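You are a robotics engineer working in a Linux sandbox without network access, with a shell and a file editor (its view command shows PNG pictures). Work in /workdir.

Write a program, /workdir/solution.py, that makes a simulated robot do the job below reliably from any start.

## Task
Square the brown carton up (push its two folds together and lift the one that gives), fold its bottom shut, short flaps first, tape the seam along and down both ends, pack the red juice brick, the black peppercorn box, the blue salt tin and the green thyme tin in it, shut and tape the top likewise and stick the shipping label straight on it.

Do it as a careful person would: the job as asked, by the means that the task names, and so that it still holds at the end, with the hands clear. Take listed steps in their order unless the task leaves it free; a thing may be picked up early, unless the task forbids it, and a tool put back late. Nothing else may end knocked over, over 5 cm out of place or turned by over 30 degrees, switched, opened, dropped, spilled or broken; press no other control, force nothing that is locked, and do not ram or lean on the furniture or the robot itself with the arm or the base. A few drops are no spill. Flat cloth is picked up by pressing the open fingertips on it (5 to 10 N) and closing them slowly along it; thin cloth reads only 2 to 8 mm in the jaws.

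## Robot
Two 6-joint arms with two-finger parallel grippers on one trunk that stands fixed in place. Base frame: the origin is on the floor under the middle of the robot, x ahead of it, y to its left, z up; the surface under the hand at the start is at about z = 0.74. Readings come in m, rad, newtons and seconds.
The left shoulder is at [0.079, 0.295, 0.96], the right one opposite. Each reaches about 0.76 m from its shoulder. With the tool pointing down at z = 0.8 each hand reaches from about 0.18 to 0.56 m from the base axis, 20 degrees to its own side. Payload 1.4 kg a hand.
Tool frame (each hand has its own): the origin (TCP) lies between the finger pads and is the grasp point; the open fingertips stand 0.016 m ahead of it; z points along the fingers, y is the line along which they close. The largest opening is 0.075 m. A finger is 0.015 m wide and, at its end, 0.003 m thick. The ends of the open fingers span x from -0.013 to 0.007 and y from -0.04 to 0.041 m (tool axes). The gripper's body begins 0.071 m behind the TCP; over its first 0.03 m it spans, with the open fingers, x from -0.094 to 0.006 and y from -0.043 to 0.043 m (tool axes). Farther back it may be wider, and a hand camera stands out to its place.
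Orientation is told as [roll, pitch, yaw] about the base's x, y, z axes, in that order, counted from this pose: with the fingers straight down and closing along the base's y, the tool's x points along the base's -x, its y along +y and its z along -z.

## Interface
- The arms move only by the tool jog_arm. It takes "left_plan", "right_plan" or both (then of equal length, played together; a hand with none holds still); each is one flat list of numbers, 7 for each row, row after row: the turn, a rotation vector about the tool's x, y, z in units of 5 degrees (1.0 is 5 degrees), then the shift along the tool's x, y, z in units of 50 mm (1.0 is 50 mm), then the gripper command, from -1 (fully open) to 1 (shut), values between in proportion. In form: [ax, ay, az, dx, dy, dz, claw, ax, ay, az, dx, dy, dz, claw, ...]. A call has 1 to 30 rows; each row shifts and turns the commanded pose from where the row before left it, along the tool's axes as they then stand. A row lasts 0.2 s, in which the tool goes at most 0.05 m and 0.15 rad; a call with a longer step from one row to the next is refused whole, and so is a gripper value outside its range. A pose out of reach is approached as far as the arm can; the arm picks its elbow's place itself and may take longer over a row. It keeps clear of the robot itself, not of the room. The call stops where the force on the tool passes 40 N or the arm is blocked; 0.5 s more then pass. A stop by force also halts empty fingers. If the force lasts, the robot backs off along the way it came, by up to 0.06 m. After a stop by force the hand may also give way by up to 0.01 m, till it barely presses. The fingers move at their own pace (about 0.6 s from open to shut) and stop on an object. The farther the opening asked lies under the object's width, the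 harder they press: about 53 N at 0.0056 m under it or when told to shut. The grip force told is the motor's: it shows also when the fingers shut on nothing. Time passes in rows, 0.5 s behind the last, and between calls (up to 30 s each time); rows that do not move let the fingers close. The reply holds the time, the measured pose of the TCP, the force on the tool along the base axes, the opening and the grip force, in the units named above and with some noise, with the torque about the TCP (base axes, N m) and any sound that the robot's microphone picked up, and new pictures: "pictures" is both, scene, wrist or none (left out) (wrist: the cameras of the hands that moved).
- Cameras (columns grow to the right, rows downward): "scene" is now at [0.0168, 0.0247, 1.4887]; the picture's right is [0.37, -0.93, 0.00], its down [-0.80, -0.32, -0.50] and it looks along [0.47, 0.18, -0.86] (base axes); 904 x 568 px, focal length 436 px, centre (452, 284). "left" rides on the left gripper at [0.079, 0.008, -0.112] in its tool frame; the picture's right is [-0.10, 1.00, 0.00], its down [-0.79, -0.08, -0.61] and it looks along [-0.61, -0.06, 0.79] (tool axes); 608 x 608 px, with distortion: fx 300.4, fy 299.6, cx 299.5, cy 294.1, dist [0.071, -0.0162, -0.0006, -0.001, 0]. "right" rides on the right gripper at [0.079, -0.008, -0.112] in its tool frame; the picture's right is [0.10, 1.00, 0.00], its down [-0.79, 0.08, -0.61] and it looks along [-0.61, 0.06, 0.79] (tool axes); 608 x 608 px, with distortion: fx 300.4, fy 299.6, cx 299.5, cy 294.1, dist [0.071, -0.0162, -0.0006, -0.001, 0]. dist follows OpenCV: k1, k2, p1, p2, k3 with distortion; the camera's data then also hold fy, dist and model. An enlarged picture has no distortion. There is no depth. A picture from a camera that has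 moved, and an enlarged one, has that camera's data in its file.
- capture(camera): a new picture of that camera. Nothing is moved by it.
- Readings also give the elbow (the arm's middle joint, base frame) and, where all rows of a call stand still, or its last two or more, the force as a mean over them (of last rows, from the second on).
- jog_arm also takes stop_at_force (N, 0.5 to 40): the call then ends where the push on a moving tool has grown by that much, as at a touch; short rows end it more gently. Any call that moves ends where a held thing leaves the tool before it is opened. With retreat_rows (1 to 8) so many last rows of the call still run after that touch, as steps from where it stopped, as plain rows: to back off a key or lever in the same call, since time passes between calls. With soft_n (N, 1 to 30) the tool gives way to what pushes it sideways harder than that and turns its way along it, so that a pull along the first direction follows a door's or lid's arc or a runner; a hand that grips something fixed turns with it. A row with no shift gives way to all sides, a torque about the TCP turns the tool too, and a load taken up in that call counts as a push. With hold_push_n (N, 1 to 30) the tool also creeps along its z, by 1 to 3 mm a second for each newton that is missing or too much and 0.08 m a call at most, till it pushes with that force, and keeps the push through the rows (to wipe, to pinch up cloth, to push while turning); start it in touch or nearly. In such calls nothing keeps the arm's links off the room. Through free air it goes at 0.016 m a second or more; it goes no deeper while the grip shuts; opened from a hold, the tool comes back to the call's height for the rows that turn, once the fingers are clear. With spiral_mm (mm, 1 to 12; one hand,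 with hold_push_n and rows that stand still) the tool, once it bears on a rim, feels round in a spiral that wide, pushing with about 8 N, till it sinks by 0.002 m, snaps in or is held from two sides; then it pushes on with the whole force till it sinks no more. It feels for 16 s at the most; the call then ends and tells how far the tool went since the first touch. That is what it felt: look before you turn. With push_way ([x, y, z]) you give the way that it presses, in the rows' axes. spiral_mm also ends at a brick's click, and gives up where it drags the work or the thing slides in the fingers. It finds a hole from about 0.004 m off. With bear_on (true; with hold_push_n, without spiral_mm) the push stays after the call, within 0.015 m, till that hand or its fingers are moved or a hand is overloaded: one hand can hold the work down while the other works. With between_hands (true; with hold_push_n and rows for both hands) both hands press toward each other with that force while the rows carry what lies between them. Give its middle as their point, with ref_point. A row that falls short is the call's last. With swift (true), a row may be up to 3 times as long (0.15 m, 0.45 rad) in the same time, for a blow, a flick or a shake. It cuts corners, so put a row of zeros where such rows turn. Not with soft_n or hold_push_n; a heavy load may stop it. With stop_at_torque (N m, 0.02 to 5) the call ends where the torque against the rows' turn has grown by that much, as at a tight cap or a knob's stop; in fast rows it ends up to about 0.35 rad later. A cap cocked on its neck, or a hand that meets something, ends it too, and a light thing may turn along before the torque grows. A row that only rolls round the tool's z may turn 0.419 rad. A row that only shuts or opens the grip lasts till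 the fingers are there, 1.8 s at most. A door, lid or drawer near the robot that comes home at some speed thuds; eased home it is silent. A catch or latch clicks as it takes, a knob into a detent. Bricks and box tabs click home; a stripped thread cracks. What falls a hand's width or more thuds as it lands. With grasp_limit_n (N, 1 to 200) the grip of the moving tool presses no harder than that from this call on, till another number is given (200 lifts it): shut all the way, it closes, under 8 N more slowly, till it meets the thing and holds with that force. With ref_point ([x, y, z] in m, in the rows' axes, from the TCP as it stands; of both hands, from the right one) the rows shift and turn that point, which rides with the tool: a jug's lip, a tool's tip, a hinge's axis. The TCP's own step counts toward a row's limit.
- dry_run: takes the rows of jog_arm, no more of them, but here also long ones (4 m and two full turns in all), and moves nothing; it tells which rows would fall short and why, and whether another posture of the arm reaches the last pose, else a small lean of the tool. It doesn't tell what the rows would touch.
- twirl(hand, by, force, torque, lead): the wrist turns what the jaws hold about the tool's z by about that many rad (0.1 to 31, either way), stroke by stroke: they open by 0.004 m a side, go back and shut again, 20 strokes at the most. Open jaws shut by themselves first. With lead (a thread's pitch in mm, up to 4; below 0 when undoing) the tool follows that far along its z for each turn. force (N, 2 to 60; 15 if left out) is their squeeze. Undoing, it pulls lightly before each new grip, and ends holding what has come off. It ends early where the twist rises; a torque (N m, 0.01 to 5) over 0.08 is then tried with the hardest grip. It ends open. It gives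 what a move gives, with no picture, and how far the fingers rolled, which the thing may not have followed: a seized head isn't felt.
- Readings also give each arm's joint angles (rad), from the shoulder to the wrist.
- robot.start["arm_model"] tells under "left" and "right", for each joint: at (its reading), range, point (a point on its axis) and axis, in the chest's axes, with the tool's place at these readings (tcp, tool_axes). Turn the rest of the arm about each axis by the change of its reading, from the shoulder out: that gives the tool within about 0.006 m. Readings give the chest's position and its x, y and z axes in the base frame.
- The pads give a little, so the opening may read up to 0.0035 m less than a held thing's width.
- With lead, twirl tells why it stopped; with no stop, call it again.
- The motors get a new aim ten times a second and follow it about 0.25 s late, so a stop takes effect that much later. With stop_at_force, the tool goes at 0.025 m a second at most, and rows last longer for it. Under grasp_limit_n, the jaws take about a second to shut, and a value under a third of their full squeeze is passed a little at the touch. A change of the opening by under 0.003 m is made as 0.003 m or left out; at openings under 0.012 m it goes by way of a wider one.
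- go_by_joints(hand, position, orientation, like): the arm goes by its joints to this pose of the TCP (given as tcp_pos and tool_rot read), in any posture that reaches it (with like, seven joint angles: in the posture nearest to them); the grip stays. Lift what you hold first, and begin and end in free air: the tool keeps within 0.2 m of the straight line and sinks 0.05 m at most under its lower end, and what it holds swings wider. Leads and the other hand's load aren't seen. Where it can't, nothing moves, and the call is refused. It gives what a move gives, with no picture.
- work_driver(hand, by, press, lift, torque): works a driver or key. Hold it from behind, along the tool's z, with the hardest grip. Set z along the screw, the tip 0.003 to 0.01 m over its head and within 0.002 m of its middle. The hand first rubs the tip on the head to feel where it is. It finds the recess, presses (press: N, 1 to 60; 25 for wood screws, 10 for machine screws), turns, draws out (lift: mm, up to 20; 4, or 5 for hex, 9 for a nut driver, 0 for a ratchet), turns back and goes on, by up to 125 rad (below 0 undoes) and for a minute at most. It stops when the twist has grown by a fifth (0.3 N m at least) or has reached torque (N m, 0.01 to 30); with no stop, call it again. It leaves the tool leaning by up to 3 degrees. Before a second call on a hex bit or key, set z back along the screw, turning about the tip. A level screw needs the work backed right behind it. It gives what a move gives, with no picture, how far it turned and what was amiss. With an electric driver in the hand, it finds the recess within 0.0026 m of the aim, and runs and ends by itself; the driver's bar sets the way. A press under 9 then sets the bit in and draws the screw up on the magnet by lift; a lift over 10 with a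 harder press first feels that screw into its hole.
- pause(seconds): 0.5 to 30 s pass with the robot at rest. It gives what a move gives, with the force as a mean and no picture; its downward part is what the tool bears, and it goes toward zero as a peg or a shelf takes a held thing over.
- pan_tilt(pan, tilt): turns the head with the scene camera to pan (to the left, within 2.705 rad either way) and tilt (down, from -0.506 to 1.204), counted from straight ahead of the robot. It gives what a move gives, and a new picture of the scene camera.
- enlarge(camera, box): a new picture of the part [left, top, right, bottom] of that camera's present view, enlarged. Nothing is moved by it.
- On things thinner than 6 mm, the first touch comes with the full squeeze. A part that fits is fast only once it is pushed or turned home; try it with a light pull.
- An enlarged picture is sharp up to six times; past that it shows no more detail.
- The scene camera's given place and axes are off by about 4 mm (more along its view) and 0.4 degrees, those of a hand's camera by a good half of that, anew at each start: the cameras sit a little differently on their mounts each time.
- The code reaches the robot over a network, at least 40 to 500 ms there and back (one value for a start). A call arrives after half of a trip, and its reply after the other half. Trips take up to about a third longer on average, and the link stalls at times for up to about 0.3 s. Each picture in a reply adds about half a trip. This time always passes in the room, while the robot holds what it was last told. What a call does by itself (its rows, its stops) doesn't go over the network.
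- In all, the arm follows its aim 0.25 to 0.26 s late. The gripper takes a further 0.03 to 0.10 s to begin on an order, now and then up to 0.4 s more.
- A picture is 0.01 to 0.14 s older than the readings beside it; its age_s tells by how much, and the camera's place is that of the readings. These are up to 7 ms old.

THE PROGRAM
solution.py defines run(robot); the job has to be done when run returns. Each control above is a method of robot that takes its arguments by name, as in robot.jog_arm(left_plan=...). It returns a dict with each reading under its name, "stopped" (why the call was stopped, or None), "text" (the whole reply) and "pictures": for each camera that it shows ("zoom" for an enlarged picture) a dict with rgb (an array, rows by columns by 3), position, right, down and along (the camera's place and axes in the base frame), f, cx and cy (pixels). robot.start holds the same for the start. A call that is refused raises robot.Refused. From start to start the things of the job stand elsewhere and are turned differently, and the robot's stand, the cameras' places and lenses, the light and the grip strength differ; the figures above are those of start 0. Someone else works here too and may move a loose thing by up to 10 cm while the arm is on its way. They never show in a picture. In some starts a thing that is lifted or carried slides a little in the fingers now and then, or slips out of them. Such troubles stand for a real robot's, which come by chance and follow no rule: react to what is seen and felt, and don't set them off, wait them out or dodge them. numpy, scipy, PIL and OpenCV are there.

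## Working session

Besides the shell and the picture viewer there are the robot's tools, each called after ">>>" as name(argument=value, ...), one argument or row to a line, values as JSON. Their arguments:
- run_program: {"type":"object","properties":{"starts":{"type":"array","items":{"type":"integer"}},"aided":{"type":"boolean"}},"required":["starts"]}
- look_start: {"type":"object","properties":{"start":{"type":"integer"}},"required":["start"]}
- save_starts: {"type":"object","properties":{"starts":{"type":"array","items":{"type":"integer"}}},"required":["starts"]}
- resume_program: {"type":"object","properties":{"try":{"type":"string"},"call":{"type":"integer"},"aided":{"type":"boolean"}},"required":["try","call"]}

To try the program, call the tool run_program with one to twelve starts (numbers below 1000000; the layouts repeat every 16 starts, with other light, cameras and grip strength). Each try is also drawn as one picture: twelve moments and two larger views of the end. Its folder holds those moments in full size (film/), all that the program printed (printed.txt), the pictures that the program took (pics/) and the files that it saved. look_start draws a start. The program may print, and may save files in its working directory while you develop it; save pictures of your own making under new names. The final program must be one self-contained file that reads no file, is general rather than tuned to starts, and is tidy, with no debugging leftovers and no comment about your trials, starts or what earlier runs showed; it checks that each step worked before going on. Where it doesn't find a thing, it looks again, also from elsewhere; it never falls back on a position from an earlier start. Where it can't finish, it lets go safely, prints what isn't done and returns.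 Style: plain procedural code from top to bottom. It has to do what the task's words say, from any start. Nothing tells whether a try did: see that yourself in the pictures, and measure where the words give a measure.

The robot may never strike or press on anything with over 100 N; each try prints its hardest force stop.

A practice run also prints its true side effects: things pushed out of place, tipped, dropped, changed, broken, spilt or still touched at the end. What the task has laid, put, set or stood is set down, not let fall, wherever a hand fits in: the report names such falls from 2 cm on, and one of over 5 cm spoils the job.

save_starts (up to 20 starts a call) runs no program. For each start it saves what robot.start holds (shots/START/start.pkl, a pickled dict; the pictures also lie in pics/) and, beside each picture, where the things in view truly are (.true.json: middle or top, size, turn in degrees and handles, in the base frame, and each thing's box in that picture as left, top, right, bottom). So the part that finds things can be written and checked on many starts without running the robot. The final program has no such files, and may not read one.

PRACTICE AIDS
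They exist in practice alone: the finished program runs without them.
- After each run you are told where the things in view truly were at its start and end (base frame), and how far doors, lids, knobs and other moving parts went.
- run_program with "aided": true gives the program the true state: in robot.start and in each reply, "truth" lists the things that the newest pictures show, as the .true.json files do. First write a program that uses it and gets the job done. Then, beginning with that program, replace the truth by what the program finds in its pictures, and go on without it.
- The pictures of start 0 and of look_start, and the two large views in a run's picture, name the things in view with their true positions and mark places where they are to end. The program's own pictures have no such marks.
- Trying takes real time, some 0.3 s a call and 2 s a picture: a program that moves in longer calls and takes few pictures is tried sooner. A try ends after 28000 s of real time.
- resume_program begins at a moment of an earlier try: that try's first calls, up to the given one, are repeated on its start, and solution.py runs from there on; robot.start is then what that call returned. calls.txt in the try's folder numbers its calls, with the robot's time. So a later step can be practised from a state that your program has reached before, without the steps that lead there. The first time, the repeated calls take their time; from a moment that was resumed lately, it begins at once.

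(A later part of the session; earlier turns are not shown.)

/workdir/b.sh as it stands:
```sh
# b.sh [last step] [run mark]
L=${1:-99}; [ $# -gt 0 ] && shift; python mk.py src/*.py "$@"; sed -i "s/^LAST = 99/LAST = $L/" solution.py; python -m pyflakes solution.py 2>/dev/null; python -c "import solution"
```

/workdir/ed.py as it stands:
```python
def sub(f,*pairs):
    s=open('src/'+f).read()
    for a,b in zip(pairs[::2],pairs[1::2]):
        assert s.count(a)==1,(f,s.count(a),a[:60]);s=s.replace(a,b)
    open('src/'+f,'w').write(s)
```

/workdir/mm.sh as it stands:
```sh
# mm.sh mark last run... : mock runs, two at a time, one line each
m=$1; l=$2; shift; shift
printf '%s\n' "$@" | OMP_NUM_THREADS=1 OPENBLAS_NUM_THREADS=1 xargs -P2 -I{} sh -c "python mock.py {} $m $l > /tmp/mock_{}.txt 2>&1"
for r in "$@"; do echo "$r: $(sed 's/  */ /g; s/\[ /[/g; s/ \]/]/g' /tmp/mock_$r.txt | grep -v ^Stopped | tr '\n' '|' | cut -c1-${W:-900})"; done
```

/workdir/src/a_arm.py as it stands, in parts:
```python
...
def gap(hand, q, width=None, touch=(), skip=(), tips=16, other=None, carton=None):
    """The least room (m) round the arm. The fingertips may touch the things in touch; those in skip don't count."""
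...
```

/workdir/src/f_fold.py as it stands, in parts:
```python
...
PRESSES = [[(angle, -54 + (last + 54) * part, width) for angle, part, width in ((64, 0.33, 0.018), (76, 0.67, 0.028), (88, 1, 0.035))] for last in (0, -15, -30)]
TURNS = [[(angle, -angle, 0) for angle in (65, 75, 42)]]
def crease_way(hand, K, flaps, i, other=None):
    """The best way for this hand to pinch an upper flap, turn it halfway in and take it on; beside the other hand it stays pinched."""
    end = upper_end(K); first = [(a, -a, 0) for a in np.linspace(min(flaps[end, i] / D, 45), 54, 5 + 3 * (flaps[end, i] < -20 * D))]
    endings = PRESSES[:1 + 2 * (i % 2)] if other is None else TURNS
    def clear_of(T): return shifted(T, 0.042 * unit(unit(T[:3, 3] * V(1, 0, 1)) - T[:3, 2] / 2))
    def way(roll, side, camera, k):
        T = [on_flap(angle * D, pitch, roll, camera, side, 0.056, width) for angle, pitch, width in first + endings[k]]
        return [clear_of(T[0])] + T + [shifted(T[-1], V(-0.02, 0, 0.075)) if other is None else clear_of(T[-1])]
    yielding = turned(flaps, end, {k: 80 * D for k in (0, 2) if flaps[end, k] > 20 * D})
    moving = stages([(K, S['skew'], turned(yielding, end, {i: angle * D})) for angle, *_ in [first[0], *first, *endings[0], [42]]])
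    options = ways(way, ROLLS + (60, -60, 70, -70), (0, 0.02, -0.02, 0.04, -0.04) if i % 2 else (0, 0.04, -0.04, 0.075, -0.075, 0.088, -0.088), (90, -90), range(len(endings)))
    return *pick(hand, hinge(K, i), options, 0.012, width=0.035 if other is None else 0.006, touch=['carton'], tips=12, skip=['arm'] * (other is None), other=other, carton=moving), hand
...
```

```bash
cd /workdir && cat src/d_square.py src/j_run.py src/z_dev.py
```

```text
# ---- measuring the carton; its frame K is in its middle, with x toward the left wall and z toward the top
def carton_state(): return S['K'], S['skew'], S['flaps']
def set_carton(K, skew, flaps):
    S.update(K=K, skew=skew, flaps=np.array(flaps, float)); S['things']['carton'] = panels(*carton_state())
def stages(states):
    """The carton's boards, each with a frame for every one of these states."""
    return [(np.array([b[0] for b in same]), same[0][1]) for same in zip(*[panels(*state) for state in states])]
def resting(K, skew, flaps):
    """The carton's frame, moved up or down till its lowest corner is on the table."""
    return shifted(K, (TABLE - min(at(T, CORNERS * half)[:, 2].min() for T, half in panels(K, skew, flaps))) * Z)
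def sheet():
    """The frame of the lying carton's front wall."""
    K = S['K']
    return place(*at(K, V(np.cos(S['skew']), -np.sin(S['skew']), 0) * WIDTH / 2)[:2], heading(K[:3, 2]))
def fit_carton(pic, K, skew, flaps, give_skew, give_flaps, reaches=(48, 32, 16, 8, 5)):
    """The carton's state near this one that best fits the picture, and the share of its outline that does."""
    def state(x):
        a, T = skew + x[3], slid(K, x)
        if abs(K[2, 1]) > 0.7: T[2, 3] = TABLE + BOARD + np.sin(a) * WIDTH / 2
        return T, a, flaps + x[4:].reshape(2, 4)
    spread = np.r_[0.02, 0.02, 10 * D, give_skew * D, np.broadcast_to(give_flaps, (2, 4)).ravel() * D]
    fits = [fit_outline([pic], 'brown', lambda x: solids(panels(*state(x))), V(0, 0, 0, s * give_skew * D, *[0] * 8), spread, reaches, part=0.6) for s in (0, -1, 1)[:1 + 2 * (give_skew > 2)]]
    x, share = max(fits, key=lambda f: f[1])
    return state(x), share
def carton_picture(K, half):
    """A close-up of the carton, with what else looks brown hidden: the floor, the walls, the tape roll and the red brick."""
    pic = close_up(K[:3, 3], half); behind = solids([(S['at']['table'] @ offset(0, -0.2, 0), TOP[1] + 0.2 * Y), S['things']['leaflet'][0]])
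    pic['hidden'] |= 1 - paint(pic, behind) | paint(pic, [body for name in ('gun', 'red juice brick') for body in solids(S['things'].get(name, [])[:1])])
    return pic
def measure(skew=1, flaps=1):
    """Look at the carton, and fit its place, its skew and its flaps, these within about so many degrees of what is expected or of what was before the last step."""
    park(); guesses = [carton_state()] + S.pop('before', []); pic = carton_picture(S['K'], 0.22)
    fits = [fit_carton(pic, *guess, skew, flaps) for guess in guesses]; state, share = fits[np.argmax([f[1] - 0.01 * k for k, f in enumerate(fits)])]
    P('  shares', np.round([f[1] for f in fits], 2))  # dev
    wide = carton_picture(S['K'], 0.4) if share < 0.7 else None
    for K, *shape in guesses if share < 0.7 else []:
        bodies = solids(panels(np.eye(4), *shape))
        K = max((refine([wide], 'brown', bodies, slid(K, x), 0.035) for x in itertools.product(V(0, -0.07, 0.07), V(0, -0.07, 0.07), V(0, -25, 25) * D)), key=lambda f: f[1])[0]
        pic = carton_picture(K, 0.22); state, share = max((state, share), fit_carton(pic, K, *shape, skew, flaps), key=lambda f: f[1])
    for i in (0, 2, 1, 3) * 2:
        if share > 0.74: break
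        K, a, f = state; end = int(K[2, 2] > 0.7); fits = [fit_carton(pic, K, a, turned(f, end, {i: angle * D}), 1, 4, (10, 5)) for angle in range(-60, 91, 15)]
        state, share = max([(state, share), *[fit for fit in fits if fit[1] > share + 0.02]], key=lambda fit: fit[1])
    if share > 0.45: set_carton(*state)
    report('measured %.2f' % share, pic)  # dev
    watch()
    return share > 0.68
def let_go():
    """Take the force off the empty hands, open them a little, and draw them back the way that has most room."""
    hands = [hand for hand in HANDS if S['held'][hand] is None]
    for hand in S['adrift']: attempt(settle, hand, joints(hand))
    for hand in hands: attempt(play, {hand: [joints(hand)]}, 0.1, {hand: max(S['width'][hand], min(opening(hand) + 0.012, 0.075))}, grasp_limit_n=200)
    for hand in hands:
        T = pose(hand)
        if gap(hand, joints(hand), skip=['arm']) > 0.04: continue
        options = ways(lambda back, up: [shifted(T, d * unit(up * Z - back * T[:3, 2])) for d in (0.03, 0.06)], (1, 0.3), (0, 0.5, 1))
        attempt(go, hand, *pick(hand, np.eye(4), options, 0.005)[0])
    for hand in HANDS:
        if S['taken'][hand]: attempt(put_back, hand)
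def attempt(step, *arguments, **named):
    """Do a step; gives what kept it from its end, if anything did."""
    try: step(*arguments, **named)
    except Failed as error:
        P('TROUBLE', error)  # dev
        return str(error)
def persist(step, done, tries=3, strict=False):
    """Do a step till the check after it holds."""
    for _ in range(tries):
        P('STEP', step.__name__, S['n'], round(S['last']['t']))  # dev
        before = carton_state(); trouble = attempt(step); S['before'] = [before]
        if trouble: let_go()
        good = done(); S.pop('before', None)
        if good and not (trouble and strict): return
    raise Failed(trouble or 'the check after it failed')
def best(*rated):
    """The ways among these that all can be gone."""
    if min(r[1] for r in rated) < -0.7: raise Failed('the hands cannot reach that')
    return rated
# ---- squaring the carton up
def sheet_room(C):
    """The room round the flat carton in this frame, which has to stay on the table."""
    return min(clearance([(C @ SHEET[0], SHEET[1])]), inside(at(C, SHEET[0][:3, 3])) - 0.05)
def sheet_path(C, goal):
    """Frames on the flat carton's way to a goal: straight, or with its turn made at a spot that has room for it."""
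    a, b = C @ SHEET[0], goal @ SHEET[0]; need = min(sheet_room(C), 0.012) - 0.002
    def path(spot):
        stops = [a, b] if spot is None else [a, frame(a[:3, :3], spot), frame(b[:3, :3], spot), b]
        count = lambda u, v: int(max(norm(u[:3, 3] - v[:3, 3]) / 0.02, norm(logm(u[:3, :3].T @ v[:3, :3])) / 0.1)) + 2
        return [C] + [between(u, v, t) @ inv(SHEET[0]) for u, v in zip(stops, stops[1:]) for t in np.linspace(0, 1, count(u, v))[1:]]
    spots = spread_over(a, V(0.24, 0.24), 0.03); prices = norm(spots - a[:3, 3]) + norm(spots - b[:3, 3])
    spot, rating = search(lambda p: (1 + (sheet_room(T) - need) / 0.01 for T in path(p)[::-1]), [None, *spots], np.r_[0, prices])
    return path(spot), rating
def dragging_ways(path):
    """For each hand, the best way for its open fingertips to ride on the flat carton through these frames."""
    frames = np.array([path[0], *path, path[-1]]); heights = [0.05] + [0.011] * len(path) + [0.05]; other = None
    spots = [V(x, y, 0) for x in (-0.09, 0, 0.09) for y in (0.065, -0.03, -0.12, -0.21)]; left = lambda p: at(path[len(path) // 2], p)[1]
    for hand in ('right', 'left'):
        spots = sorted(spots, key=left, reverse=hand == 'left'); turn = -heading(frames[len(path) // 2][:3, 0]) / D
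        options = ways(lambda p, lean, toward: [tool(lean, turn + toward, 180, *p[:2], z) for z in heights], spots[:6], (0, 14), (40,) if hand == 'right' else (-40,))
        W, rating = pick(hand, frames, options, 0.015, width=0.05, touch=['table'], skip=['carton'] + ['arm'] * (other is None), other=other)
        other = ik(hand, W[::2])[0]
        yield W, rating
def drag(path):
    """Drag the flat carton along this path under both hands' fingertips, as far as they can follow it."""
    count, rating = search(lambda n: (r for _, r in dragging_ways(path[:n])), range(len(path), 1, -1), np.linspace(0, 1, len(path) - 1))
    riders = {hand: W for hand, (W, rating) in zip(('right', 'left'), best(*dragging_ways(path[:count])))}
    for hand, W in riders.items(): travel(hand, W[0], 0.05)
    for hand, W in riders.items(): servo(hand, shifted(W[1], 0.012 * Z))
    play({hand: bear(hand, W[1], -6 * Z) for hand, W in riders.items()}, 0.05)
    play({hand: bear(hand, W[2:-1], -6 * Z + 2.5 * unit(np.diff(W[1:-1, :3, 3], axis=0) + 1e-6)) for hand, W in riders.items()}, 0.05)
    loc(path[count - 1], 'dragged')  # dev
    play({hand: bear(hand, W[-2:]) for hand, W in riders.items()}, 0.08)
    set_carton(lying(path[count - 1], S['skew']), S['skew'], S['flaps'])
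def pinch(half, side, slant, along, flip):
    """A pose in a flap's frame with the jaws near its corner, slanted from along the hinge toward the hinge."""
    z = V(-side * np.cos(slant * D), -np.sin(slant * D), 0)
    return frame(axes(z, np.cross(z, Z) * flip), V(side * (half - 0.018 - along), FLAP / 2 - 0.018, 0) + 0.012 * z)
def feel_flap(hand):
    if not 0.001 < opening(hand) < 0.006: raise Failed('the flap is not in the hand')
def grab_flap(hand): jaws(hand, 0); feel_flap(hand)
def turned(flaps, end, angles):
    flaps = flaps.copy()
    for i, a in angles.items(): flaps[end, i] = a
    return flaps
def raised(C, skew, angle=88):
    """The lying carton's state with these degrees of skew, and the back bottom flap raised by so many."""
    return lying(C, skew * D), skew * D, turned(S['flaps'], 0, {2: -angle * D})
def back_flap(*state): return panels(*raised(*state))[6][0]
def flap_edge(angle): return V(0.003 - HEIGHT / 2 - FLAP * np.cos(angle * D), -0.2, 0.006 + FLAP * np.sin(angle * D))
def from_below(R, p): return frame(R, p + np.sign(R[2, 1]) * R[:, 1] * 0.02)
def opening_ways(C):
    """The right hand's way under the back flap and over with it, and the left hand's onto the back wall, onto the front flap, and to the left fold."""
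    flaps = [back_flap(np.eye(4), *state) for state in ((2, 42), (2, 65), (2,), (30,), (60,), (85,), (105,), (120,), (135,), (88, 45))]
    def way(flip, toward, slant, lean):
        R = aim_axes(lean * D, toward * D, (toward + 90 * flip) * D); grip = pinch(0, -1, slant, 0.032, flip) @ offset(0, 0, -0.002)
        return [from_below(R, p) for p in (V(-0.145, -0.2, 0.04), V(-0.145, -0.2, 0), flap_edge(42))] + [F @ grip for F in flaps] + [flaps[-1] @ grip @ offset(0, 0, -0.045)]
    W, rating = pick('right', C, ways(way, (1, -1), (0, 12, -12, 24), (90, 78, 102, 66, 114, 126), (48, 54)), 0.015, width=0.04, touch=['table'], skip=['arm', 'carton']); Q = ik('right', W)[0]
    yield W, rating
    presses = ways(lambda y, lean, toward, camera: [tool(lean, toward, camera, -0.015, y, z) for z in (0.05, 0.011)], (-0.1, -0.085, -0.07), (12, 20, 26), (-60, -30, -90), (180, 135, -135, 90, -90))
    yield pick('left', C, presses, 0.02, width=0.04, touch=['table'], skip=['carton'], other=[*Q[:4], ik('right', shifted(W[2], C[:3, :3] @ V(0.02, 0.005, 0.02)))[0]])
    pins = ways(lambda x, y, lean, toward, camera: [tool(lean, toward, camera, x, y, 0.004) @ offset(0, 0, -back) for back in (0.09, 0, 0, 0, 0, 0, 0, 0.09)], (-0.098, -0.108), (-0.07, -0.064), (48, 54, 42), (0, -12, -24, 12), (90, -90))
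    yield pick('left', C, pins, 0.008, width=0, touch=['table', 'carton'], other=Q[5:10], carton=stages([raised(C, skew) for skew in (2, 2, 15, 30, 45, 75, 102, 58)]))
    stops = ways(lambda lean, toward, camera, x: [tool(lean, toward, camera, x, 0.114 + y, z) for y, z in ((0.03, 0.07), (0, 0), (0.05, 0.08))], (45, 50, 40), (-90, -75, -60, -45), (-90, -120, 180), (-0.03, 0, -0.06))
    yield pick('left', C, stops, 0.008, width=0, touch=['table', 'carton'], other=Q[7:10], carton=stages([raised(C, skew) for skew in (58, 102, 102)]))
def opening_rating(C):
    yield min(sheet_room(C), inside(at(C, [(-0.14, -0.2, 0), (-0.11, -0.07, 0), (-0.06, 0.115, 0)]))) / 0.015
    yield from (clearance(panels(*raised(C, skew))) / 0.015 for skew in (135, 90))
    yield from (r for _, r in opening_ways(C))
def opening_spots():
    """The frames that the flat carton may be opened in, and their prices."""
    C = sheet(); spots = [C] + [place(*p) for p in itertools.product(np.arange(0.42, 0.57, 0.02), np.arange(-0.13, 0.13, 0.025), np.arange(-32, 33, 8) * D)]
    return spots, np.array([0] + [0.3 + 0.5 * norm((T - C)[:3, 3]) + 0.1 * norm(T[:3, 0] - C[:3, 0]) + 2 * abs(T[0, 3] - 0.485) for T in spots[1:]])
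def flap_is_up(): return S['flaps'][0, 2] < -30 * D
def place_sheet():
    """Bring the lying carton to where both hands can work on it."""
    goal, rating = make_room(opening_rating, *opening_spots())
    P('  opening spot', np.round(goal[:2, 3], 3), round(heading(goal[:3, 0]) / D), round(rating, 2))  # dev
    for moves in range(4):
        if min(opening_rating(sheet())) > min(rating, 0.8) - 0.3 - 0.2 * moves: return
        if S['skew'] > 12 * D or flap_is_up(): move_carton(lying(goal, S['skew']), 0)
        else: drag(sheet_path(sheet(), goal)[0])
        measure()
def raise_flap(C, above, low, grip, up, down):
    """Hold the flat carton down, lift the back flap by its edge, and pinch it; gives the frame in which the carton then lies."""
    travel('left', up, 0.04); servo('left', shifted(down, 0.012 * Z)); push('left', down, -14 * Z); anchor = tip('left')
    def slip(): return (tip('left') - anchor) * V(1, 1, 0)
    def spot(*p): return from_below(low[:3, :3], at(C, *p) + slip())
    travel('right', above, 0.04); servo('right', shifted(low, 0.012 * Z)); push('right', low, -3 * Z, 0.04); floor = tip('right')[2] - low[2, 3]
    go('right', shifted(low, 0.012 * Z))
    for x in (-0.14, -0.13, -0.12):
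        servo('right', spot(x, -0.2, floor + 0.003), speed=0.03, limit=5)
        loc(C, 'slide %.4f' % floor)  # dev
    flat = S['flaps'][0, 2] > -6 * D; push('right', pose('right'), 3.5 * flat * C[:3, 0] - 1.5 * Z)
    error = (C[:3, :3].T @ (tip('right') - spot(flap_edge(0))[:3, 3]) + V(0.003, 0, 0.003)) * V(flat, 0, 1)
    loc(C, 'edge'); P('  error', np.round(error, 4))  # dev
    for angle in (8, 18, 30, 42, 30):
        servo('right', spot(flap_edge(angle) + error + min(angle, 18) * 0.0002 * X), limit=10)
        loc(C, 'flap')  # dev
    moved = slip() + C[:3, 0] * error[0]; servo('right', shifted(grip, moved), limit=6); grab_flap('right')
    C = shifted(C, moved); set_carton(*raised(C, 2, 42)); lift_off('left', shifted(down, slip()))
    return C
def lead(C, grip, skew, force, way):
    """Take the pinched back wall to this skew with this force, and with more of it along this way while it lags."""
    T = back_flap(C, skew) @ grip; A = C[:3, :3]
    for more in (0, 2, 4, 6, 8):
        push('right', T, A @ (force + more * way), 0.08); feel_flap('right')
        loc(C, 'lead %d %d' % (skew, more))  # dev
        if dot(T[:3, 3] - tip('right'), A @ along_arc(skew)) < 0.01: return
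    raise Failed('the walls do not give')
def along_arc(skew): return V(0, np.sin(skew * D), np.cos(skew * D))
def lift_wall(C, grip, skew, near, pin):
    """Pin the front flap on the table, and lift the back wall, so that the walls part; gives the frame in which the carton then lies."""
    travel('left', near, 0); go('left', shifted(pin, 0.012 * Z)); servo('left', shifted(pin, 0.008 * Z), limit=5); push('left', pin, -16 * Z); anchor = tip('left')
    loc(C, 'pinned')  # dev
    for angle in [a for a in (15, 30, 45, 60, 75, 90, 102) if a > skew]:
        play({'left': bear('left', pin, -16 * Z - 4 * np.sin(angle * D) * C[:3, 1]), 'right': bear('right', back_flap(C, angle - 8) @ grip, 4 * C[:3, :3] @ along_arc(angle))}, 0.08)
        lead(shifted(C, (tip('left') - anchor) * V(1, 1, 0)), grip, angle, 5 * along_arc(angle), along_arc(angle))
    moved = (tip('left') - anchor) * V(1, 1, 0); C = shifted(C, moved); pin = shifted(pin, moved)
    play({'left': bear('left', [pin] * 3, -14 * Z), 'right': bear('right', [back_flap(C, angle) @ grip for angle in (88, 73, 58)])}, 0.08); set_carton(*raised(C, 58))
    loc(C, 'back')  # dev
    push('left', pin, 0 * Z); go('left', shifted(pin, 0.01 * Z), shifted(near, moved))
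    return C
def push_folds(C, grip, above, stop, away):
    """Push the upper fold toward the lower one, against the left hand, and press it on over so far that the walls spring back to square."""
    A = C[:3, :3]; travel('left', above, 0); servo('left', shifted(stop, 0.015 * Z)); push('left', stop, A @ V(0, -1, -5)); C = shifted(C, 0.006 * A[:, 1])
    for angle, force in ((72, 4), (88, 6), (102, 8)):
        way = unit(0.085 * Y - (back_flap(np.eye(4), angle) @ grip)[:3, 3] * V(0, 1, 1)); push('left', stop, A @ V(0, -0.5 * force, -5)); lead(C, grip, angle, force * way, way)
    play({'left': bear('left', stop, -A[:, 1]), 'right': bear('right', back_flap(C, 106) @ grip, A @ V(0, 2.2, -12))}, 0.08); go('left', shifted(stop, A @ V(0, 0.015, 0.015)), away)
    set_carton(*raised(C, 106)); park('left')
    for angle in (116, 126, 133): lead(C, grip, angle, V(0, 1, -9), -Z)
    call('pause', seconds=25)
    play({'right': bear('right', [back_flap(C, angle) @ grip for angle in (126, 109, 92)], np.outer((-5, -3, -2), Z))}, 0.08)
    push('right', [back_flap(C, 90, angle) @ grip for angle in (66, 45)], -2 * Z); jaws('right', 0.03); go('right', back_flap(C, 90, 45) @ grip @ offset(0, 0, -0.045))
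    set_carton(*raised(C, 92, 45))
def open_carton():
    """Pinch the back flap and turn it upright; lift the back wall by it, and push the two folds together."""
    place_sheet(); C = start = sheet(); skew = S['skew'] / D; W, presses, pins, stops = [way for way, _ in best(*opening_ways(C))]; grip = inv(back_flap(C, 2, 42)) @ W[3]
    if flap_is_up():
        T = back_flap(C, skew, 42) @ grip; pinch_flap('right', T @ offset(0, 0, -0.045), T, 0.055)
    else: C = raise_flap(C, *W[:2], W[3], *presses); travel('left', shifted(pins[0], 0.1 * C[:3, 1] + 0.05 * Z), 0)
    loc(C, 'pinched')  # dev
    for angle in (58, 74, 88):
        T = back_flap(C, skew, angle) @ grip; push('right', T, -6 * Z, point=at(inv(T), at(C, 0, -0.2 + WIDTH * (1 - np.cos(skew * D)), 0)))
        loc(C, 'turn')  # dev
    feel_flap('right'); C = shifted(C, (tip('right') - T[:3, 3]) * V(1, 1, 0)); set_carton(*raised(C, skew))
    if skew < 50: C = lift_wall(C, grip, skew, *(C @ inv(start) @ pins[:2]))
    push_folds(C, grip, *(C @ inv(start) @ stops))
def squared():
    """Whether the carton is about square, whichever state a try has left it in."""
    guesses = [raised(sheet(), *state) for state in ((90, 45), (55, 45), (25, 45), (2, 45), (2, 20), (2, 0))]; set_carton(*min(guesses, key=lambda guess: abs(guess[1] - S['skew']))); S['before'] = guesses
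    return measure(10, some_flaps(0, [2], 10)) and 81 * D < S['skew'] < 103 * D
def some_flaps(end, which, degrees): return turned(np.ones((2, 4)), end, {i: degrees if i in which else 3 for i in range(4)})
def square_up():
    measure(); persist(open_carton, squared, 4)
# ---- the job
def work_rating(K):
    """How well the upper end can be folded and taped with the carton in this frame."""
    end = upper_end(K); left, right = sides(K, (0, 2)); flaps = turned(S['flaps'], end, {left: -47 * D})
    creased = turned(flaps, end, {1: 48 * D, 3: 48 * D}); locked = turned(flaps, end, {1: 86 * D, 3: 86 * D, left: 37 * D})
    if end: yield clearance(panels(K, S['skew'], turned(flaps, end, {left: -85 * D}))) / 0.05
    yield from (way[1] for way in taping_ways(K, locked))
    yield from (way[1] + 0.3 for way in [*[crease_way('right', K, flaps, i) for i in (1, 3)], *locking_ways(K, creased), crease_ways(K, locked, right)])
def stand(end):
    """Stand the carton where the hands can work on it, with this end up."""
    spots = np.array(list(itertools.product((0.42, 0.405, 0.435), np.arange(-0.085 + 0.04 * end, 0.06, 0.02), (160, 155, 165) + (-20, -25, -15) * end)))
    prices = 3 * norm(spots[:, :2] - V(0.42, -0.045)) + np.abs(spots[:, 2] % 180 - 160) / 150
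    def rate(K):
        yield carton_path(S['K'], K)[1]
        yield from work_rating(K)
        yield max(way[1] for way in carry_ways(K, end)) + 0.1
    S['spot'] = make_room(rate, [standing(x, y, turn * D, end) for x, y, turn in spots], prices)[0]; bring(S['spot'])
def turn_over():
    persist(tip_over, lambda: measure(1, 6) and abs(S['K'][2, 2]) < 0.7)
    mark('tipped')  # dev
    stand(1)
STEPS = [('finding the things', survey), ('clearing the gun out of the way', clear_gun), ('squaring the carton up', square_up), ('standing it bottom up', lambda: stand(0)),
         ('folding the bottom', shut_end), ('taping the bottom', tape_seam), ('turning the carton over', turn_over), ('packing', pack), ('folding the top', shut_end), ('taping the top', tape_seam),
         ('sticking the label on', stick_label), ('putting the gun back', lambda: move_gun(S['home']['gun']))]
def run(robot):
    begin(robot)
    first = restore()  # dev
    for k, (name, step) in enumerate(STEPS):
        if k < first or k > LAST: continue  # dev
        S['step'] = k; P('BEGIN', name, S['n'], round(S['last']['t']))  # dev
        trouble = attempt(step)
        if trouble:
            let_go(); attempt(park); print('Stopped, as %s. Not done: %s.' % (trouble, ', '.join(name for name, _ in STEPS[k:])))
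            P('FAILED', name, trouble)  # dev
            return
        S['step'] = k + 1; mark('s%d' % (k + 1))  # dev
    P('DONE')  # dev
# ---- practice only
WHICH = []
def why(hand, poses, enough, skip=(), force=None, **kw):
    q, m = ik(hand, np.array(poses)); names = list(S['things']) + ['arm']; out = {'reach': (round(m.min(), 2), int(m.argmin()), np.round(q[m.argmin()], 1).tolist())} if m.min() < enough * 10 else {}
    for n in names + ['self']:
        g = gap(hand, q, skip=[k for k in names if k != n or k in skip], **kw)
        if g.min() < enough: out[n] = (round(g.min(), 3), int(g.argmin()))
    return str(out).replace('np.float64', '')
TR = {}
def truth():
    T = {t['name'].replace('brown carton ', ''): t for t in S['last'].get('truth', [])}; TR.update(T)
    return T
def show(tag=''):
    T = truth(); c = T.get('brown carton')
    P('   T', tag, (c['centre'], c['yaw'], c['tilt']) if c else None, ' '.join('%s:%.0f' % (''.join(w[0] for w in n.split()), t['now']) for n, t in sorted(T.items()) if abs(t.get('now', 0)) > 2 and n not in ('back wall',)))
def true_frame(name): return frame(rz(TR[name]['yaw'] * D), TR[name]['centre'])
MARKS = {}
def mark(name):
    MARKS[name] = pickle.dumps(({k: v for k, v in S.items() if k not in ('robot', 'last')}, TR)); P('MARK', name, S['n'])
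    pickle.dump(MARKS, open('marks.pkl', 'wb'))
def restore():
    import base64, zlib
    truth()
    if 'STATE' not in globals(): return 0
    s, t = pickle.loads(zlib.decompress(base64.b64decode(STATE[1]))); S.update(s); TR.update(t); S['sent'] = s.get('sent', dict(s['aim']))
    return S['step']
LAST = 99
import pickle
np.set_printoptions(suppress=True, precision=4, linewidth=200)
LOG = []
def P(*a):
    if not LOG: LOG.append(open('log.txt', 'w'))
    print(*a, file=LOG[0], flush=True)
def loc(C,tag):
    show(tag);P('      ',*['%s %s %s'%(h[0],np.round(at(inv(C),tip(h)),3),np.round(C[:3,:3].T@felt(h),1)) for h in HANDS])
def draw(pic,solids,name):
    im=np.ascontiguousarray(pic['rgb'].astype(np.uint8)[:,:,::-1]);im[pic['hidden']>0,0]=140
    for group in solids:
        for u in outline(pic,group)[3]: cv2.circle(im,tuple(int(a) for a in u),1,(255,255,0),-1)
    cv2.imwrite(name,im)
def report(tag,pic=None):
    T,h=S['things']['carton'][0];c=truth().get('brown carton')
    P('  ==',tag,'front wall err',c and np.round((T[:3,3]-c['centre'])*1e3),'K',np.round(S['K'][:3,3],3),'long axis %.1f skew %.1f'%(heading(S['K'][:3,0])/D,S['skew']/D),np.round(S['flaps']/D).astype(int).tolist());show()
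    if pic is not None: draw(pic,[solids(S['things']['carton'])],'fit_%03d.jpg'%S['n'])
def versus(name,T,tag=''):
    t=TR.get({'gun': 'red tape gun', 'label': 'shipping label', 'carton': 'brown carton'}.get(name, name))
    e=t and wrap(heading(T[:3,0])-t['yaw']*D-np.pi/2*(name in ('label','carton')))
    P('  at',name.split()[0],tag,np.round(T[:3,3],3),round(heading(T[:3,0])/D),*(('err',np.round((T[:3,3]-t['centre'])*1e3).astype(int),0 if 'tin' in name else round((wrap(2*e)/2 if name in ITEMS else e)/D,1)) if t else ()))
```

```bash
cd /workdir && cat /tmp/t.py; cat src/g_tape.py src/e_gun.py
```

```text
from o import *
load('092_start21','creased0'); S['quiet']=True; f0=S['flaps'].copy()
for n in ITEMS: S['things'].pop(n,None)
for end in (0,1):
  for x,y,t in ((0.415,-0.045,162),(0.40,-0.045,162),(0.43,-0.045,162),(0.415,-0.085,162),(0.415,-0.005,162),(0.415,-0.045,155),(0.415,-0.045,169),(0.445,-0.045,162),(0.43,-0.045,155)):
    S['flaps']=np.zeros((2,4)) if end==0 else turned(np.zeros((2,4)),0,dict.fromkeys(range(4),90*D)); K=standing(x,y,t*D,end); left,right=sides(K,(0,2)); near,far=ends(K)
    fl=turned(S['flaps'],end,{left:-47*D}); cr=turned(fl,end,{1:48*D,3:48*D}); lk=turned(fl,end,{1:86*D,3:86*D,left:40*D}); set_carton(K,S['skew'],fl)
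    t0=time.time(); S['quiet']=(x,y,t)!=(0.415,-0.045,162)
    print(end,x,y,t,np.round([w[1] for w in locking_ways(K,cr)],1),'right',round(float(crease_way('left',K,lk,right)[1]),1),round(time.time()-t0,1))
# ---- taping
END = LENGTH / 2 + BOARD
def seam(K):
    """The frame on the middle of the upper seam: x along it toward the robot, z up."""
    return frame(rz(heading(-np.sign(K[0, 0]) * K[:3, 0])), K[:3, 3] + (HEIGHT / 2 + BOARD) * Z)
def gun_pose(p, tilt):
    """The hand's pose in the seam's frame, with the gun's roller at this place and its handle tilted forward."""
    R = ry(tilt * D) @ np.column_stack([-Z, -X, Y])
    return frame(R, p - R @ ROLLER) @ (S['grip'] if S['held']['right'] is not None else GRIPS[0])
def roller(H): return at(inv(H) @ pose('right') @ inv(S['grip']), ROLLER)
def press_roller(H, p, tilt, force, hold):
    """Bring the roller to this place with this force, while the left hand holds the carton against it; gives the force still wanting."""
    F = H[:3, :3] @ force; point = at(inv(S['grip']), ROLLER); aims = {'right': bear('right', H @ gun_pose(p, tilt), F, point)}
    if hold is not None: aims['left'] = bear('left', hold, -0.8 * F * V(1, 1, 0) - 16 * Z)
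    r = play(aims, 0.05)
    P('  roller', np.round(roller(H), 3), np.round(p, 3), round(tilt), np.round(force, 1), np.round(H[:3, :3].T @ felt('right', point), 1), 'L', np.round(at(inv(H), tip('left')), 3), re.findall('heard.*', r['text'])); show()  # dev
def wanting(H, error):
    """The force that moves the roller by this much."""
    J = H[:3, :3].T @ jacobian('right', joints('right'), at(inv(S['grip']), ROLLER))[:3]
    return np.linalg.solve(J / STIFF @ J.T, error)
def roll(H, into, step, goal, tilt, hold):
    """Roll along a face of the carton in steps, keeping to the seam's line, till the roller has come as far as goal."""
    start = roller(H); way = unit(step); force = 6 * into + V(0.7, 0, 2) * way; free = 1 - np.abs(into)
    for _ in range(30):
        left = goal - dot(roller(H), way)
        if left < 0.003: return
        p = roller(H) * V(1, 0, 1) + way * min(left, norm(step)); press_roller(H, p, tilt(p), force, hold)
        if dot(roller(H) - start, into) > 0.02: raise Failed('the roller has run off the carton')
        force = 6 * into + free * np.clip(force + V(0.6, 0.4, 0.6) * wanting(H, free * (p - roller(H))), V(-3, -2, -5), V(3, 2, 5))
    raise Failed('the roller is stuck')
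def hover(H, p, tilt, hold, near):
    """Bring the roller to this place through the air."""
    force = 0 * Z
    for _ in range(5):
        press_roller(H, p, tilt, force, hold)
        if (np.abs(p - roller(H)) < near).all(): return force
        force = force + 0.8 * wanting(H, p - roller(H))
    return force
def taping_ways(K, flaps):
    """The right hand's way with the gun, and the left hand's holds on the near end and on the far end of the seam."""
    H = seam(K); carton = panels(K, S['skew'], turned(flaps, upper_end(K), dict.fromkeys(range(4), 90 * D))); held = S['held']['right']; r = END + 0.012
    way = [gun_pose(V(x, 0, z), tilt) for x, z, tilt in ((-r - 0.035, -0.047, 3), (-r, 0.022, 3), (0.06 - r, 0.012, 3), (0, 0.012, 20), (r, 0.012, 52), (r, -0.055, 52), (r, -0.055, 25), (r + 0.03, 0.045, 25))]
    if held is None: carry('right', inv(GRIPS[0]), GUN_BALLS)
    rated = [pick('right', H, ways(lambda: way), 0.012, width=0.022, skip=['carton', 'arm'])]; Q = ik('right', H @ np.array(way))[0]
    for other, rise, places, sides, towards in ((Q[:3], 0.07, (0.07, 0.08, 0.06), [0], [180]), (Q[4:7], 0.035, (-0.04, -0.07, -0.01, 0.02), (0, -0.018, -0.036), range(60, 241, 30))):
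        options = ways(lambda x, y, lean, toward, camera: [tool(lean, toward, camera, x, y, z) for z in (rise, 0)], places, sides, (20, 12), towards, (180, 0))
        rated.append(pick('left', H, options, 0.015, width=0.06, touch=['carton'], other=other, carton=carton))
    S['held']['right'] = held
    return rated
def hold_long_flaps(H, hold):
    """Catch both long flaps with the left hand's open fingers, and press them shut."""
    K = S['K']; end = upper_end(K); first = np.clip(S['flaps'][end, [0, 2]].min(), 35 * D, 70 * D)
    on_both = lambda angle, width, more=0: shifted(hold, ((WIDTH - width) / 2 / np.tan(angle) + more) * Z)
    travel('left', on_both(first, 0.075, 0.035), 0.075); servo('left', on_both(first, 0.075, 0.022))
    for a, width, force in ((first, 0.075, 2), ((first + 70 * D) / 2, 0.064, 6), (72 * D, 0.05, 10), (90 * D, 0.044, 16)):
        push('left', on_both(a, width), -force * Z, widths={'left': width})
        loc(H, round(a / D))  # dev
    if at(inv(H), tip('left'))[2] > 0.008: raise Failed('the long flaps do not shut')
    set_carton(K, S['skew'], turned(S['flaps'], end, dict.fromkeys(range(4), 90 * D)))
def lift_off(hand, T, away=0.05 * Z): push(hand, T, 0 * Z, 0.1); go(hand, shifted(T, away))
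def tape():
    """Roll the gun up the far wall, along the seam and down the near wall, and cut the tape."""
    H = seam(S['K']); A = H[:3, :3]; _, ((_, hold), _), ((above, far_hold), _) = best(*taping_ways(S['K'], S['flaps']))
    hold_long_flaps(H, hold); p = V(-END - 0.012, 0, -0.047); upright = lambda p: 3; S['heard'] = ''
    travel('right', H @ gun_pose(p - 0.035 * X, 3), speed=0.15); servo('right', H @ gun_pose(p - 0.012 * X, 3))
    press_roller(H, p, 3, 6 * X, hold); roll(H, X, 0.008 * Z, -0.014, upright, hold); far = roller(H)[0]; near = far + 2 * END + 0.022
    press_roller(H, roller(H), 3, 0.5 * X + 1.5 * Z, hold); hover(H, V(far, 0, 0.022), 3, hold, V(0.02, 0.02, 0.005))
    force = hover(H, V(far + 0.022, 0, 0.02), 3, hold, V(0.005, 0.006, 0.01)); press_roller(H, V(far + 0.022, 0, 0.011), 3, force * X - 6 * Z, hold)
    if roller(H)[2] < -0.003: raise Failed('the roller has missed the top')
    roll(H, -Z, 0.014 * X, far + 0.06, upright, hold); press_roller(H, roller(H), 3, -8 * Z, None); lift_off('left', hold, A @ V(0.02, 0, 0.06)); park('left')
    roll(H, -Z, 0.014 * X, near - 0.028, lambda p: np.interp(p[0], (-0.04, END - 0.02), (3, 52)), None); top = roller(H)[2]
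    hold = far_hold; travel('left', above, 0.05); go('left', hold); push('left', hold, -16 * Z)
    hover(H, V(near, 0, top), 52, hold, V(0.004, 0.01, 0.01)); hover(H, V(near, 0, top - 0.026), 52, hold, V(0.008, 0.005, 0.005))
    press_roller(H, V(near - 0.004, 0, top - 0.026), 52, -6 * X, hold); roll(H, -X, -0.009 * Z, 0.063 - top, lambda p: 52, hold); p = roller(H)
    P(S['heard'])  # dev
    whole = 'snap' not in S['heard'] and S['heard'].count('rip') >= 8; S['heard'] = ''
    for tilt in (44, 36, 29, 22):
        press_roller(H, p, tilt, -4 * X, hold)
        if 'snap' in S['heard']: break
    S['taped'] = whole; press_roller(H, p + 0.03 * X, tilt, 0 * X, hold); go('right', H @ gun_pose(p + V(0.03, 0, 0.1), tilt)); lift_off('left', hold, (above - hold)[:3, 3])
    if not whole: raise Failed('the tape has not run from end to end')
def tape_seam():
    """Take the gun from its place, tape the upper seam, and put the gun back."""
    end = upper_end(S['K']); S['taped'] = False
    def run_tape():
        best(*taping_ways(S['K'], S['flaps'])); locate('gun')
        if gun_reach(GRIPS[0], S['at']['gun']) < 0.6: move_gun(gun_spot(lambda: [clearance(S['things']['carton']) / 0.1], -2))
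        take_gun(GRIPS[0]); tape(); park('left'); put_back('right')
    work(run_tape, lambda: measure(1, long_flaps(end, 8)) and S['taped'] and S['flaps'][end, [0, 2]].min() > 78 * D)
# ---- taking things, and the tape gun; its frame has x from the handle toward the roller, and z up where it lies
ROLLER, WEIGHT = V(0.1415, -0.0505, 0), V(0.02, -0.005, 0)
GUN_BALLS = np.array([(*(V(0.0345, 0.0075) + 0.027 * level(a * D)[:2]), 0, 0.035) for a in range(0, 360, 60)] + [(*ROLLER[:2], z, 0.013) for z in (-0.018, 0, 0.018)]
                     + [(0.128, -0.028, z, 0.007) for z in (-0.02, 0, 0.02)] + [(0.1, -0.025, -0.022, 0.012)] + [(x, -0.017, 0, 0.018) for x in (-0.14, -0.11, -0.08, -0.05)])
def take(hand, name, grip, width, size, force):
    """Bring the open hand over a thing, make sure with its camera that the thing is there, and grip it where it is so thick."""
    travel(hand, shifted(S['at'][name] @ grip, 0.08 * Z), width)
    if not check(name, [look(hand)], 0.012, 0.35): raise Failed('the %s is not where it was' % name)
    T = S['at'][name] @ grip; servo(hand, shifted(T, 0.04 * Z)); go(hand, T, speed=0.06); servo(hand, T, limit=5)
    if tip(hand)[2] - T[2, 3] > 0.006: raise Failed('the hand does not get down on the %s' % name)
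    jaws(hand, 0, grasp_limit_n=force)
    if abs(opening(hand) - size) > 0.007: raise Failed('the %s is not in the hand' % name)
    S['taken'][hand] = name, S['at'].pop(name), T; del S['things'][name]
    return T
def release(hand, width):
    S['load'][hand] = S['held'][hand] = S['taken'][hand] = None; jaws(hand, width, grasp_limit_n=200)
def put_back(hand):
    """Set what the hand holds down where it was taken; if it has slipped out, it will have to be searched for."""
    name, G, T = S['taken'][hand]; width = opening(hand)
    if width > 0.008: travel(hand, shifted(T, 0.08 * Z), speed=0.15); go(hand, shifted(T, 0.015 * Z)); servo(hand, shifted(T, 0.004 * Z), limit=5); S['load'][hand] = None; go(hand, T, speed=0.05)
    release(hand, min(width + 0.024, 0.075)); set_thing(name, G)
    if width > 0.008: go(hand, shifted(T, 0.08 * Z))
# The hand's poses in the gun's frame; in the first, which is for taping, the camera is on the roller's side.
GRIPS = [tool(lean, 0, camera, x, -0.017, 0) @ offset(0, 0, 0.018) for lean, camera, x in ((15, 0, -0.05), (15, 180, -0.06), (0, 180, -0.068), (28, 180, -0.055))]
def gun_reach(grip, *frames):
    options = ways(lambda: [shifted(grip, z * Z) for z in (0.08, 0)])
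    return min(pick('right', G, options, 0.015, width=0.045, touch=['table'], skip=['gun', 'arm'])[1] for G in frames)
def take_gun(grip):
    S['grip'] = grip; T = take('right', 'gun', grip, 0.055, 0.021, 200)
    carry('right', inv(grip), GUN_BALLS); S['load']['right'] = 3.8 * Z, at(inv(grip), WEIGHT)
    go('right', shifted(T, 0.08 * Z))
    gun('lifted')  # dev
def move_gun(G):
    """Lay the gun into this frame."""
    def carry_gun():
        take_gun(search(lambda grip: [gun_reach(grip, S['at']['gun'], G)], GRIPS, np.arange(4) * 0.02)[0])
        S['taken']['right'] = 'gun', G, G @ S['grip']; put_back('right')
    def there():
        park(); locate('gun')
        return norm((S['at']['gun'] - G)[:3, 3]) < 0.02 and norm((S['at']['gun'] - G)[:3, 0]) < 0.15
    if not np.allclose(G, S['at']['gun']): persist(carry_gun, there)
def gun_spot(ratings, otherwise):
    """The best frame for the gun that leaves the work these ratings; one from which it can't be taken for taping is rated otherwise."""
    now = S['at']['gun']
    def rate(G):
        set_thing('gun', G); yield 1 if G is now else clearance(S['things']['gun'], 'gun') / 0.015
        yield max(gun_reach(GRIPS[0], G), otherwise)
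        yield max(gun_reach(grip, now, G) for grip in GRIPS)
        yield max(gun_reach(grip, S['home']['gun'], G) for grip in GRIPS)
        yield from ratings()
    points = spread_over(S['at']['table'] @ offset(0, -0.15, 0.029), V(0.305, 0.28), 0.025)
    spots = [frame(rz(turn * D + heading(p - BASE['right'])), p) @ offset(*-WEIGHT) for p in points if norm(p - BASE['right']) < 0.62 for turn in range(-110, 111, 15)]
    G, rating = search(rate, [now] + spots, [0] + [0.25 - 0.5 * min(norm(at(T, GUN_BALLS[:, :3]) - V(0.43, -0.05, TABLE)).min(), 0.4) for T in spots]); set_thing('gun', now)
    P('  gun spot', np.round(G[:2, 3], 3), round(heading(G[:3, 0]) / D), round(rating, 2), 'ready', round(gun_reach(GRIPS[0], G), 1))  # dev
    return G
def clear_gun():
    """Lay the gun where it is out of the way while the carton is opened."""
    things = dict(S['things']); del S['things']['gun']; goal, rating, in_the_way = plan_room(opening_rating, *opening_spots())
    for name in in_the_way: del S['things'][name]
    P('  opening', np.round(goal[:2, 3], 3), round(heading(goal[:3, 0]) / D), round(rating, 2), in_the_way)  # dev
    def ratings():
        yield from (r + 1 - rating for r in opening_rating(goal))
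        yield sheet_path(sheet(), goal)[1]
    G = gun_spot(ratings, 0.6); S['things'] = things; move_gun(G)
def gun(tag):  # dev
    g=truth().get('red tape gun');G=pose('right')@inv(S['grip']);E=inv(G)
    P('   gun',tag,'off',(np.round(at(E,g['centre'])*1e3),round(g['yaw']-heading(G[:3,0])/D),g['tilt']) if g else None,'F',np.round(felt('right',at(inv(S['grip']),ROLLER)),1),'o',opening('right'))
```

```bash
cd /workdir && cat > /tmp/e.py <<'EOF'
from ed import sub
sub('f_fold.py', "TURNS = [[(angle, -angle, 0) for angle in (65, 75, 42)]]", "TURNS = [[(angle, -angle, 0) for angle in (last - 8, last, 42)] for last in (75, 70, 65)]",
 "ROLLS + (60, -60, 70, -70)", "ROLLS + (53, -53, 60, -60, 70, -70)")
sub('z_dev.py', """    for n in names + ['self']:
        g = gap(hand, q, skip=[k for k in names if k != n or k in skip], **kw)
        if g.min() < enough: out[n] = (round(g.min(), 3), int(g.argmin()))""", """    base = gap(hand, q, skip=names, **kw)
    for n in names + ['self']:
        g = gap(hand, q, skip=[k for k in names if k != n or k in skip], **kw); g = g if n == 'self' else np.where(g < base, g, 1)
        if g.min() < enough: out[n] = (round(g.min(), 3), int(g.argmin()))""")
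EOF
python /tmp/e.py && sh b.sh && python /tmp/t.py 2>&1 | cut -c1-260; cat log.txt | cut -c1-250 | tail -12
```

```text
  chose right [(0, 0), np.float64(-20.0), np.float64(0.034), 90] 0.004 {}
  chose left [(45, 45), 0, np.float64(0.012), -90] 0.008 {}
  chose left [70, -0.088, -90, 0] 0.012 {}
  chose left [-45, 0, 90, 0] 0.012 {}
0 0.415 -0.045 162 [1. 1. 1.] right 1.0 0.7
0 0.4 -0.045 162 [1. 1. 1.] right 1.0 0.6
0 0.43 -0.045 162 [1. 1. 1.] right 1.0 0.6
0 0.415 -0.085 162 [1. 1. 1.] right 1.0 0.6
0 0.415 -0.005 162 [1. 1. 1.] right 1.0 0.6
0 0.415 -0.045 155 [1. 1. 1.] right 1.0 0.6
0 0.415 -0.045 169 [1. 1. 1.] right 1.0 0.5
0 0.445 -0.045 162 [1. 1. 1.] right 1.0 0.6
0 0.43 -0.045 155 [1. 1. 1.] right 1.0 0.6
  chose right [(0, 0), np.float64(-20.0), np.float64(0.028), 90] 0.004 {}
  chose left [(45, 45), 0, np.float64(0.022), 90] 0.008 {}
  chose left [60, -0.088, -90, 2] 0.0016 {'self': ((0.002), 10)}
  chose left [-30, 0.04, 90, 0] 0.012 {}
1 0.415 -0.045 162 [1.  1.  0.1] right 1.0 0.7
1 0.4 -0.045 162 [ 1.   1.  -0.2] right 1.0 0.6
1 0.43 -0.045 162 [1.  1.  0.8] right 1.0 0.7
1 0.415 -0.085 162 [1.  1.  0.1] right 1.0 0.6
1 0.415 -0.005 162 [1.  1.  0.1] right 1.0 0.6
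1 0.415 -0.045 155 [1.  1.  0.1] right 1.0 0.7
1 0.415 -0.045 169 [ 1.   1.  -0.2] right 1.0 0.6
1 0.445 -0.045 162 [1.  1.  0.9] right 1.0 0.6
1 0.43 -0.045 155 [1.  1.  0.7] right 1.0 0.7
#433 t=134.7 l p=[ 0.4495 -0.0384  0.8211] F=[0. 0. 0.] o=0.0000 
#434 t=135.6 l p=[ 0.4495 -0.0384  0.8211] F=[0. 0. 0.] o=0.0000 
#435 t=137.5 l p=[ 0.4468 -0.0464  0.7731] F=[0. 0. 0.] o=0.0000 
   T green thyme tin ([0.505, 0.1, 0.742], -90.0, 0) 
       l [ 0.447 -0.046  0.773] [0. 0. 0.] r [ 0.317 -0.378  1.141] [0. 0. 0.]
#436 t=138.4 l p=[ 0.4468 -0.0464  0.7731] F=[0. 0. 0.] o=0.0560 
#437 t=141.3 l p=[0.3735 0.0148 0.955 ] F=[0. 0. 0.] o=0.0560 
   item {'name': 'green thyme tin', 'centre': [0.488, 0.39, 0.759], 'size': [0.046, 0.046, 0.038], 'yaw': -179.0, 'tilt': 0, 'foot_top_z': [0.74, 0.778], 'box': [522, 312, 574, 353]} [ 0.447 -0.046  0.767]
#438 t=144.0 l p=[0.3155 0.386  1.152 ] F=[0. 0. 0.] o=0.0560 
  == measured 1.00 front wall [0.453 0.069 0.796] K [ 0.43  -0.005  0.796] long axis 161.2 skew 88.2 [[90, 89, 89, 90], [1, -55, 8, 0]]
   T  ([0.505, 0.1, 0.742], -90.0, 0) 
MARK packed 440
```

```bash
cd /workdir && time W=700 sh mm.sh s1 99 091_start17 091_start21
```

```text
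091_start17:  opening [0.48 -0.055] 8 1 []| gun spot [0.261 -0.427] 26 0.72 ready 0.7| opening spot [0.48 -0.03] 8 0.96| move left [0.42 -0.045 0.868] 160 1.0| low crease_flap [0.4]| low crease_flap [0.4]| tip [0.43 0.02] 1| move left [0.435 -0.045 0.795] 160 0.9| item red juice brick [0.348 0.388] [0.311 0.383] 22| item black peppercorn box [0.452 0.229] [0.336 0.383] 32| low crease_flap [0.4]|DONE [165s]|
091_start21:  opening [0.46 -0.08] 8 1 []| gun spot [0.202 -0.477] 23 0.6 ready 1.0| opening spot [0.46 -0.08] 8 0.6| move left [0.42 -0.045 0.868] 165 1.0| low crease_flap [0.4]| low crease_flap [0.4]| low tip_over [1.5, 0.4, 1.0]| tip [0.43 0.] 0.3925011045983858| move right [0.435 -0.045 0.795] 160 0.49| item red juice brick [0.267 0.156] [0.276 0.206] 0| low take_item [-0.3]| item blue salt tin [0.406 0.142] [0.376 0.331] 0| low take_item [0.0]| low crease_flap [0.4]|DONE [94s]|
real	2m45.618s
user	4m7.185s
sys	0m10.444s
```

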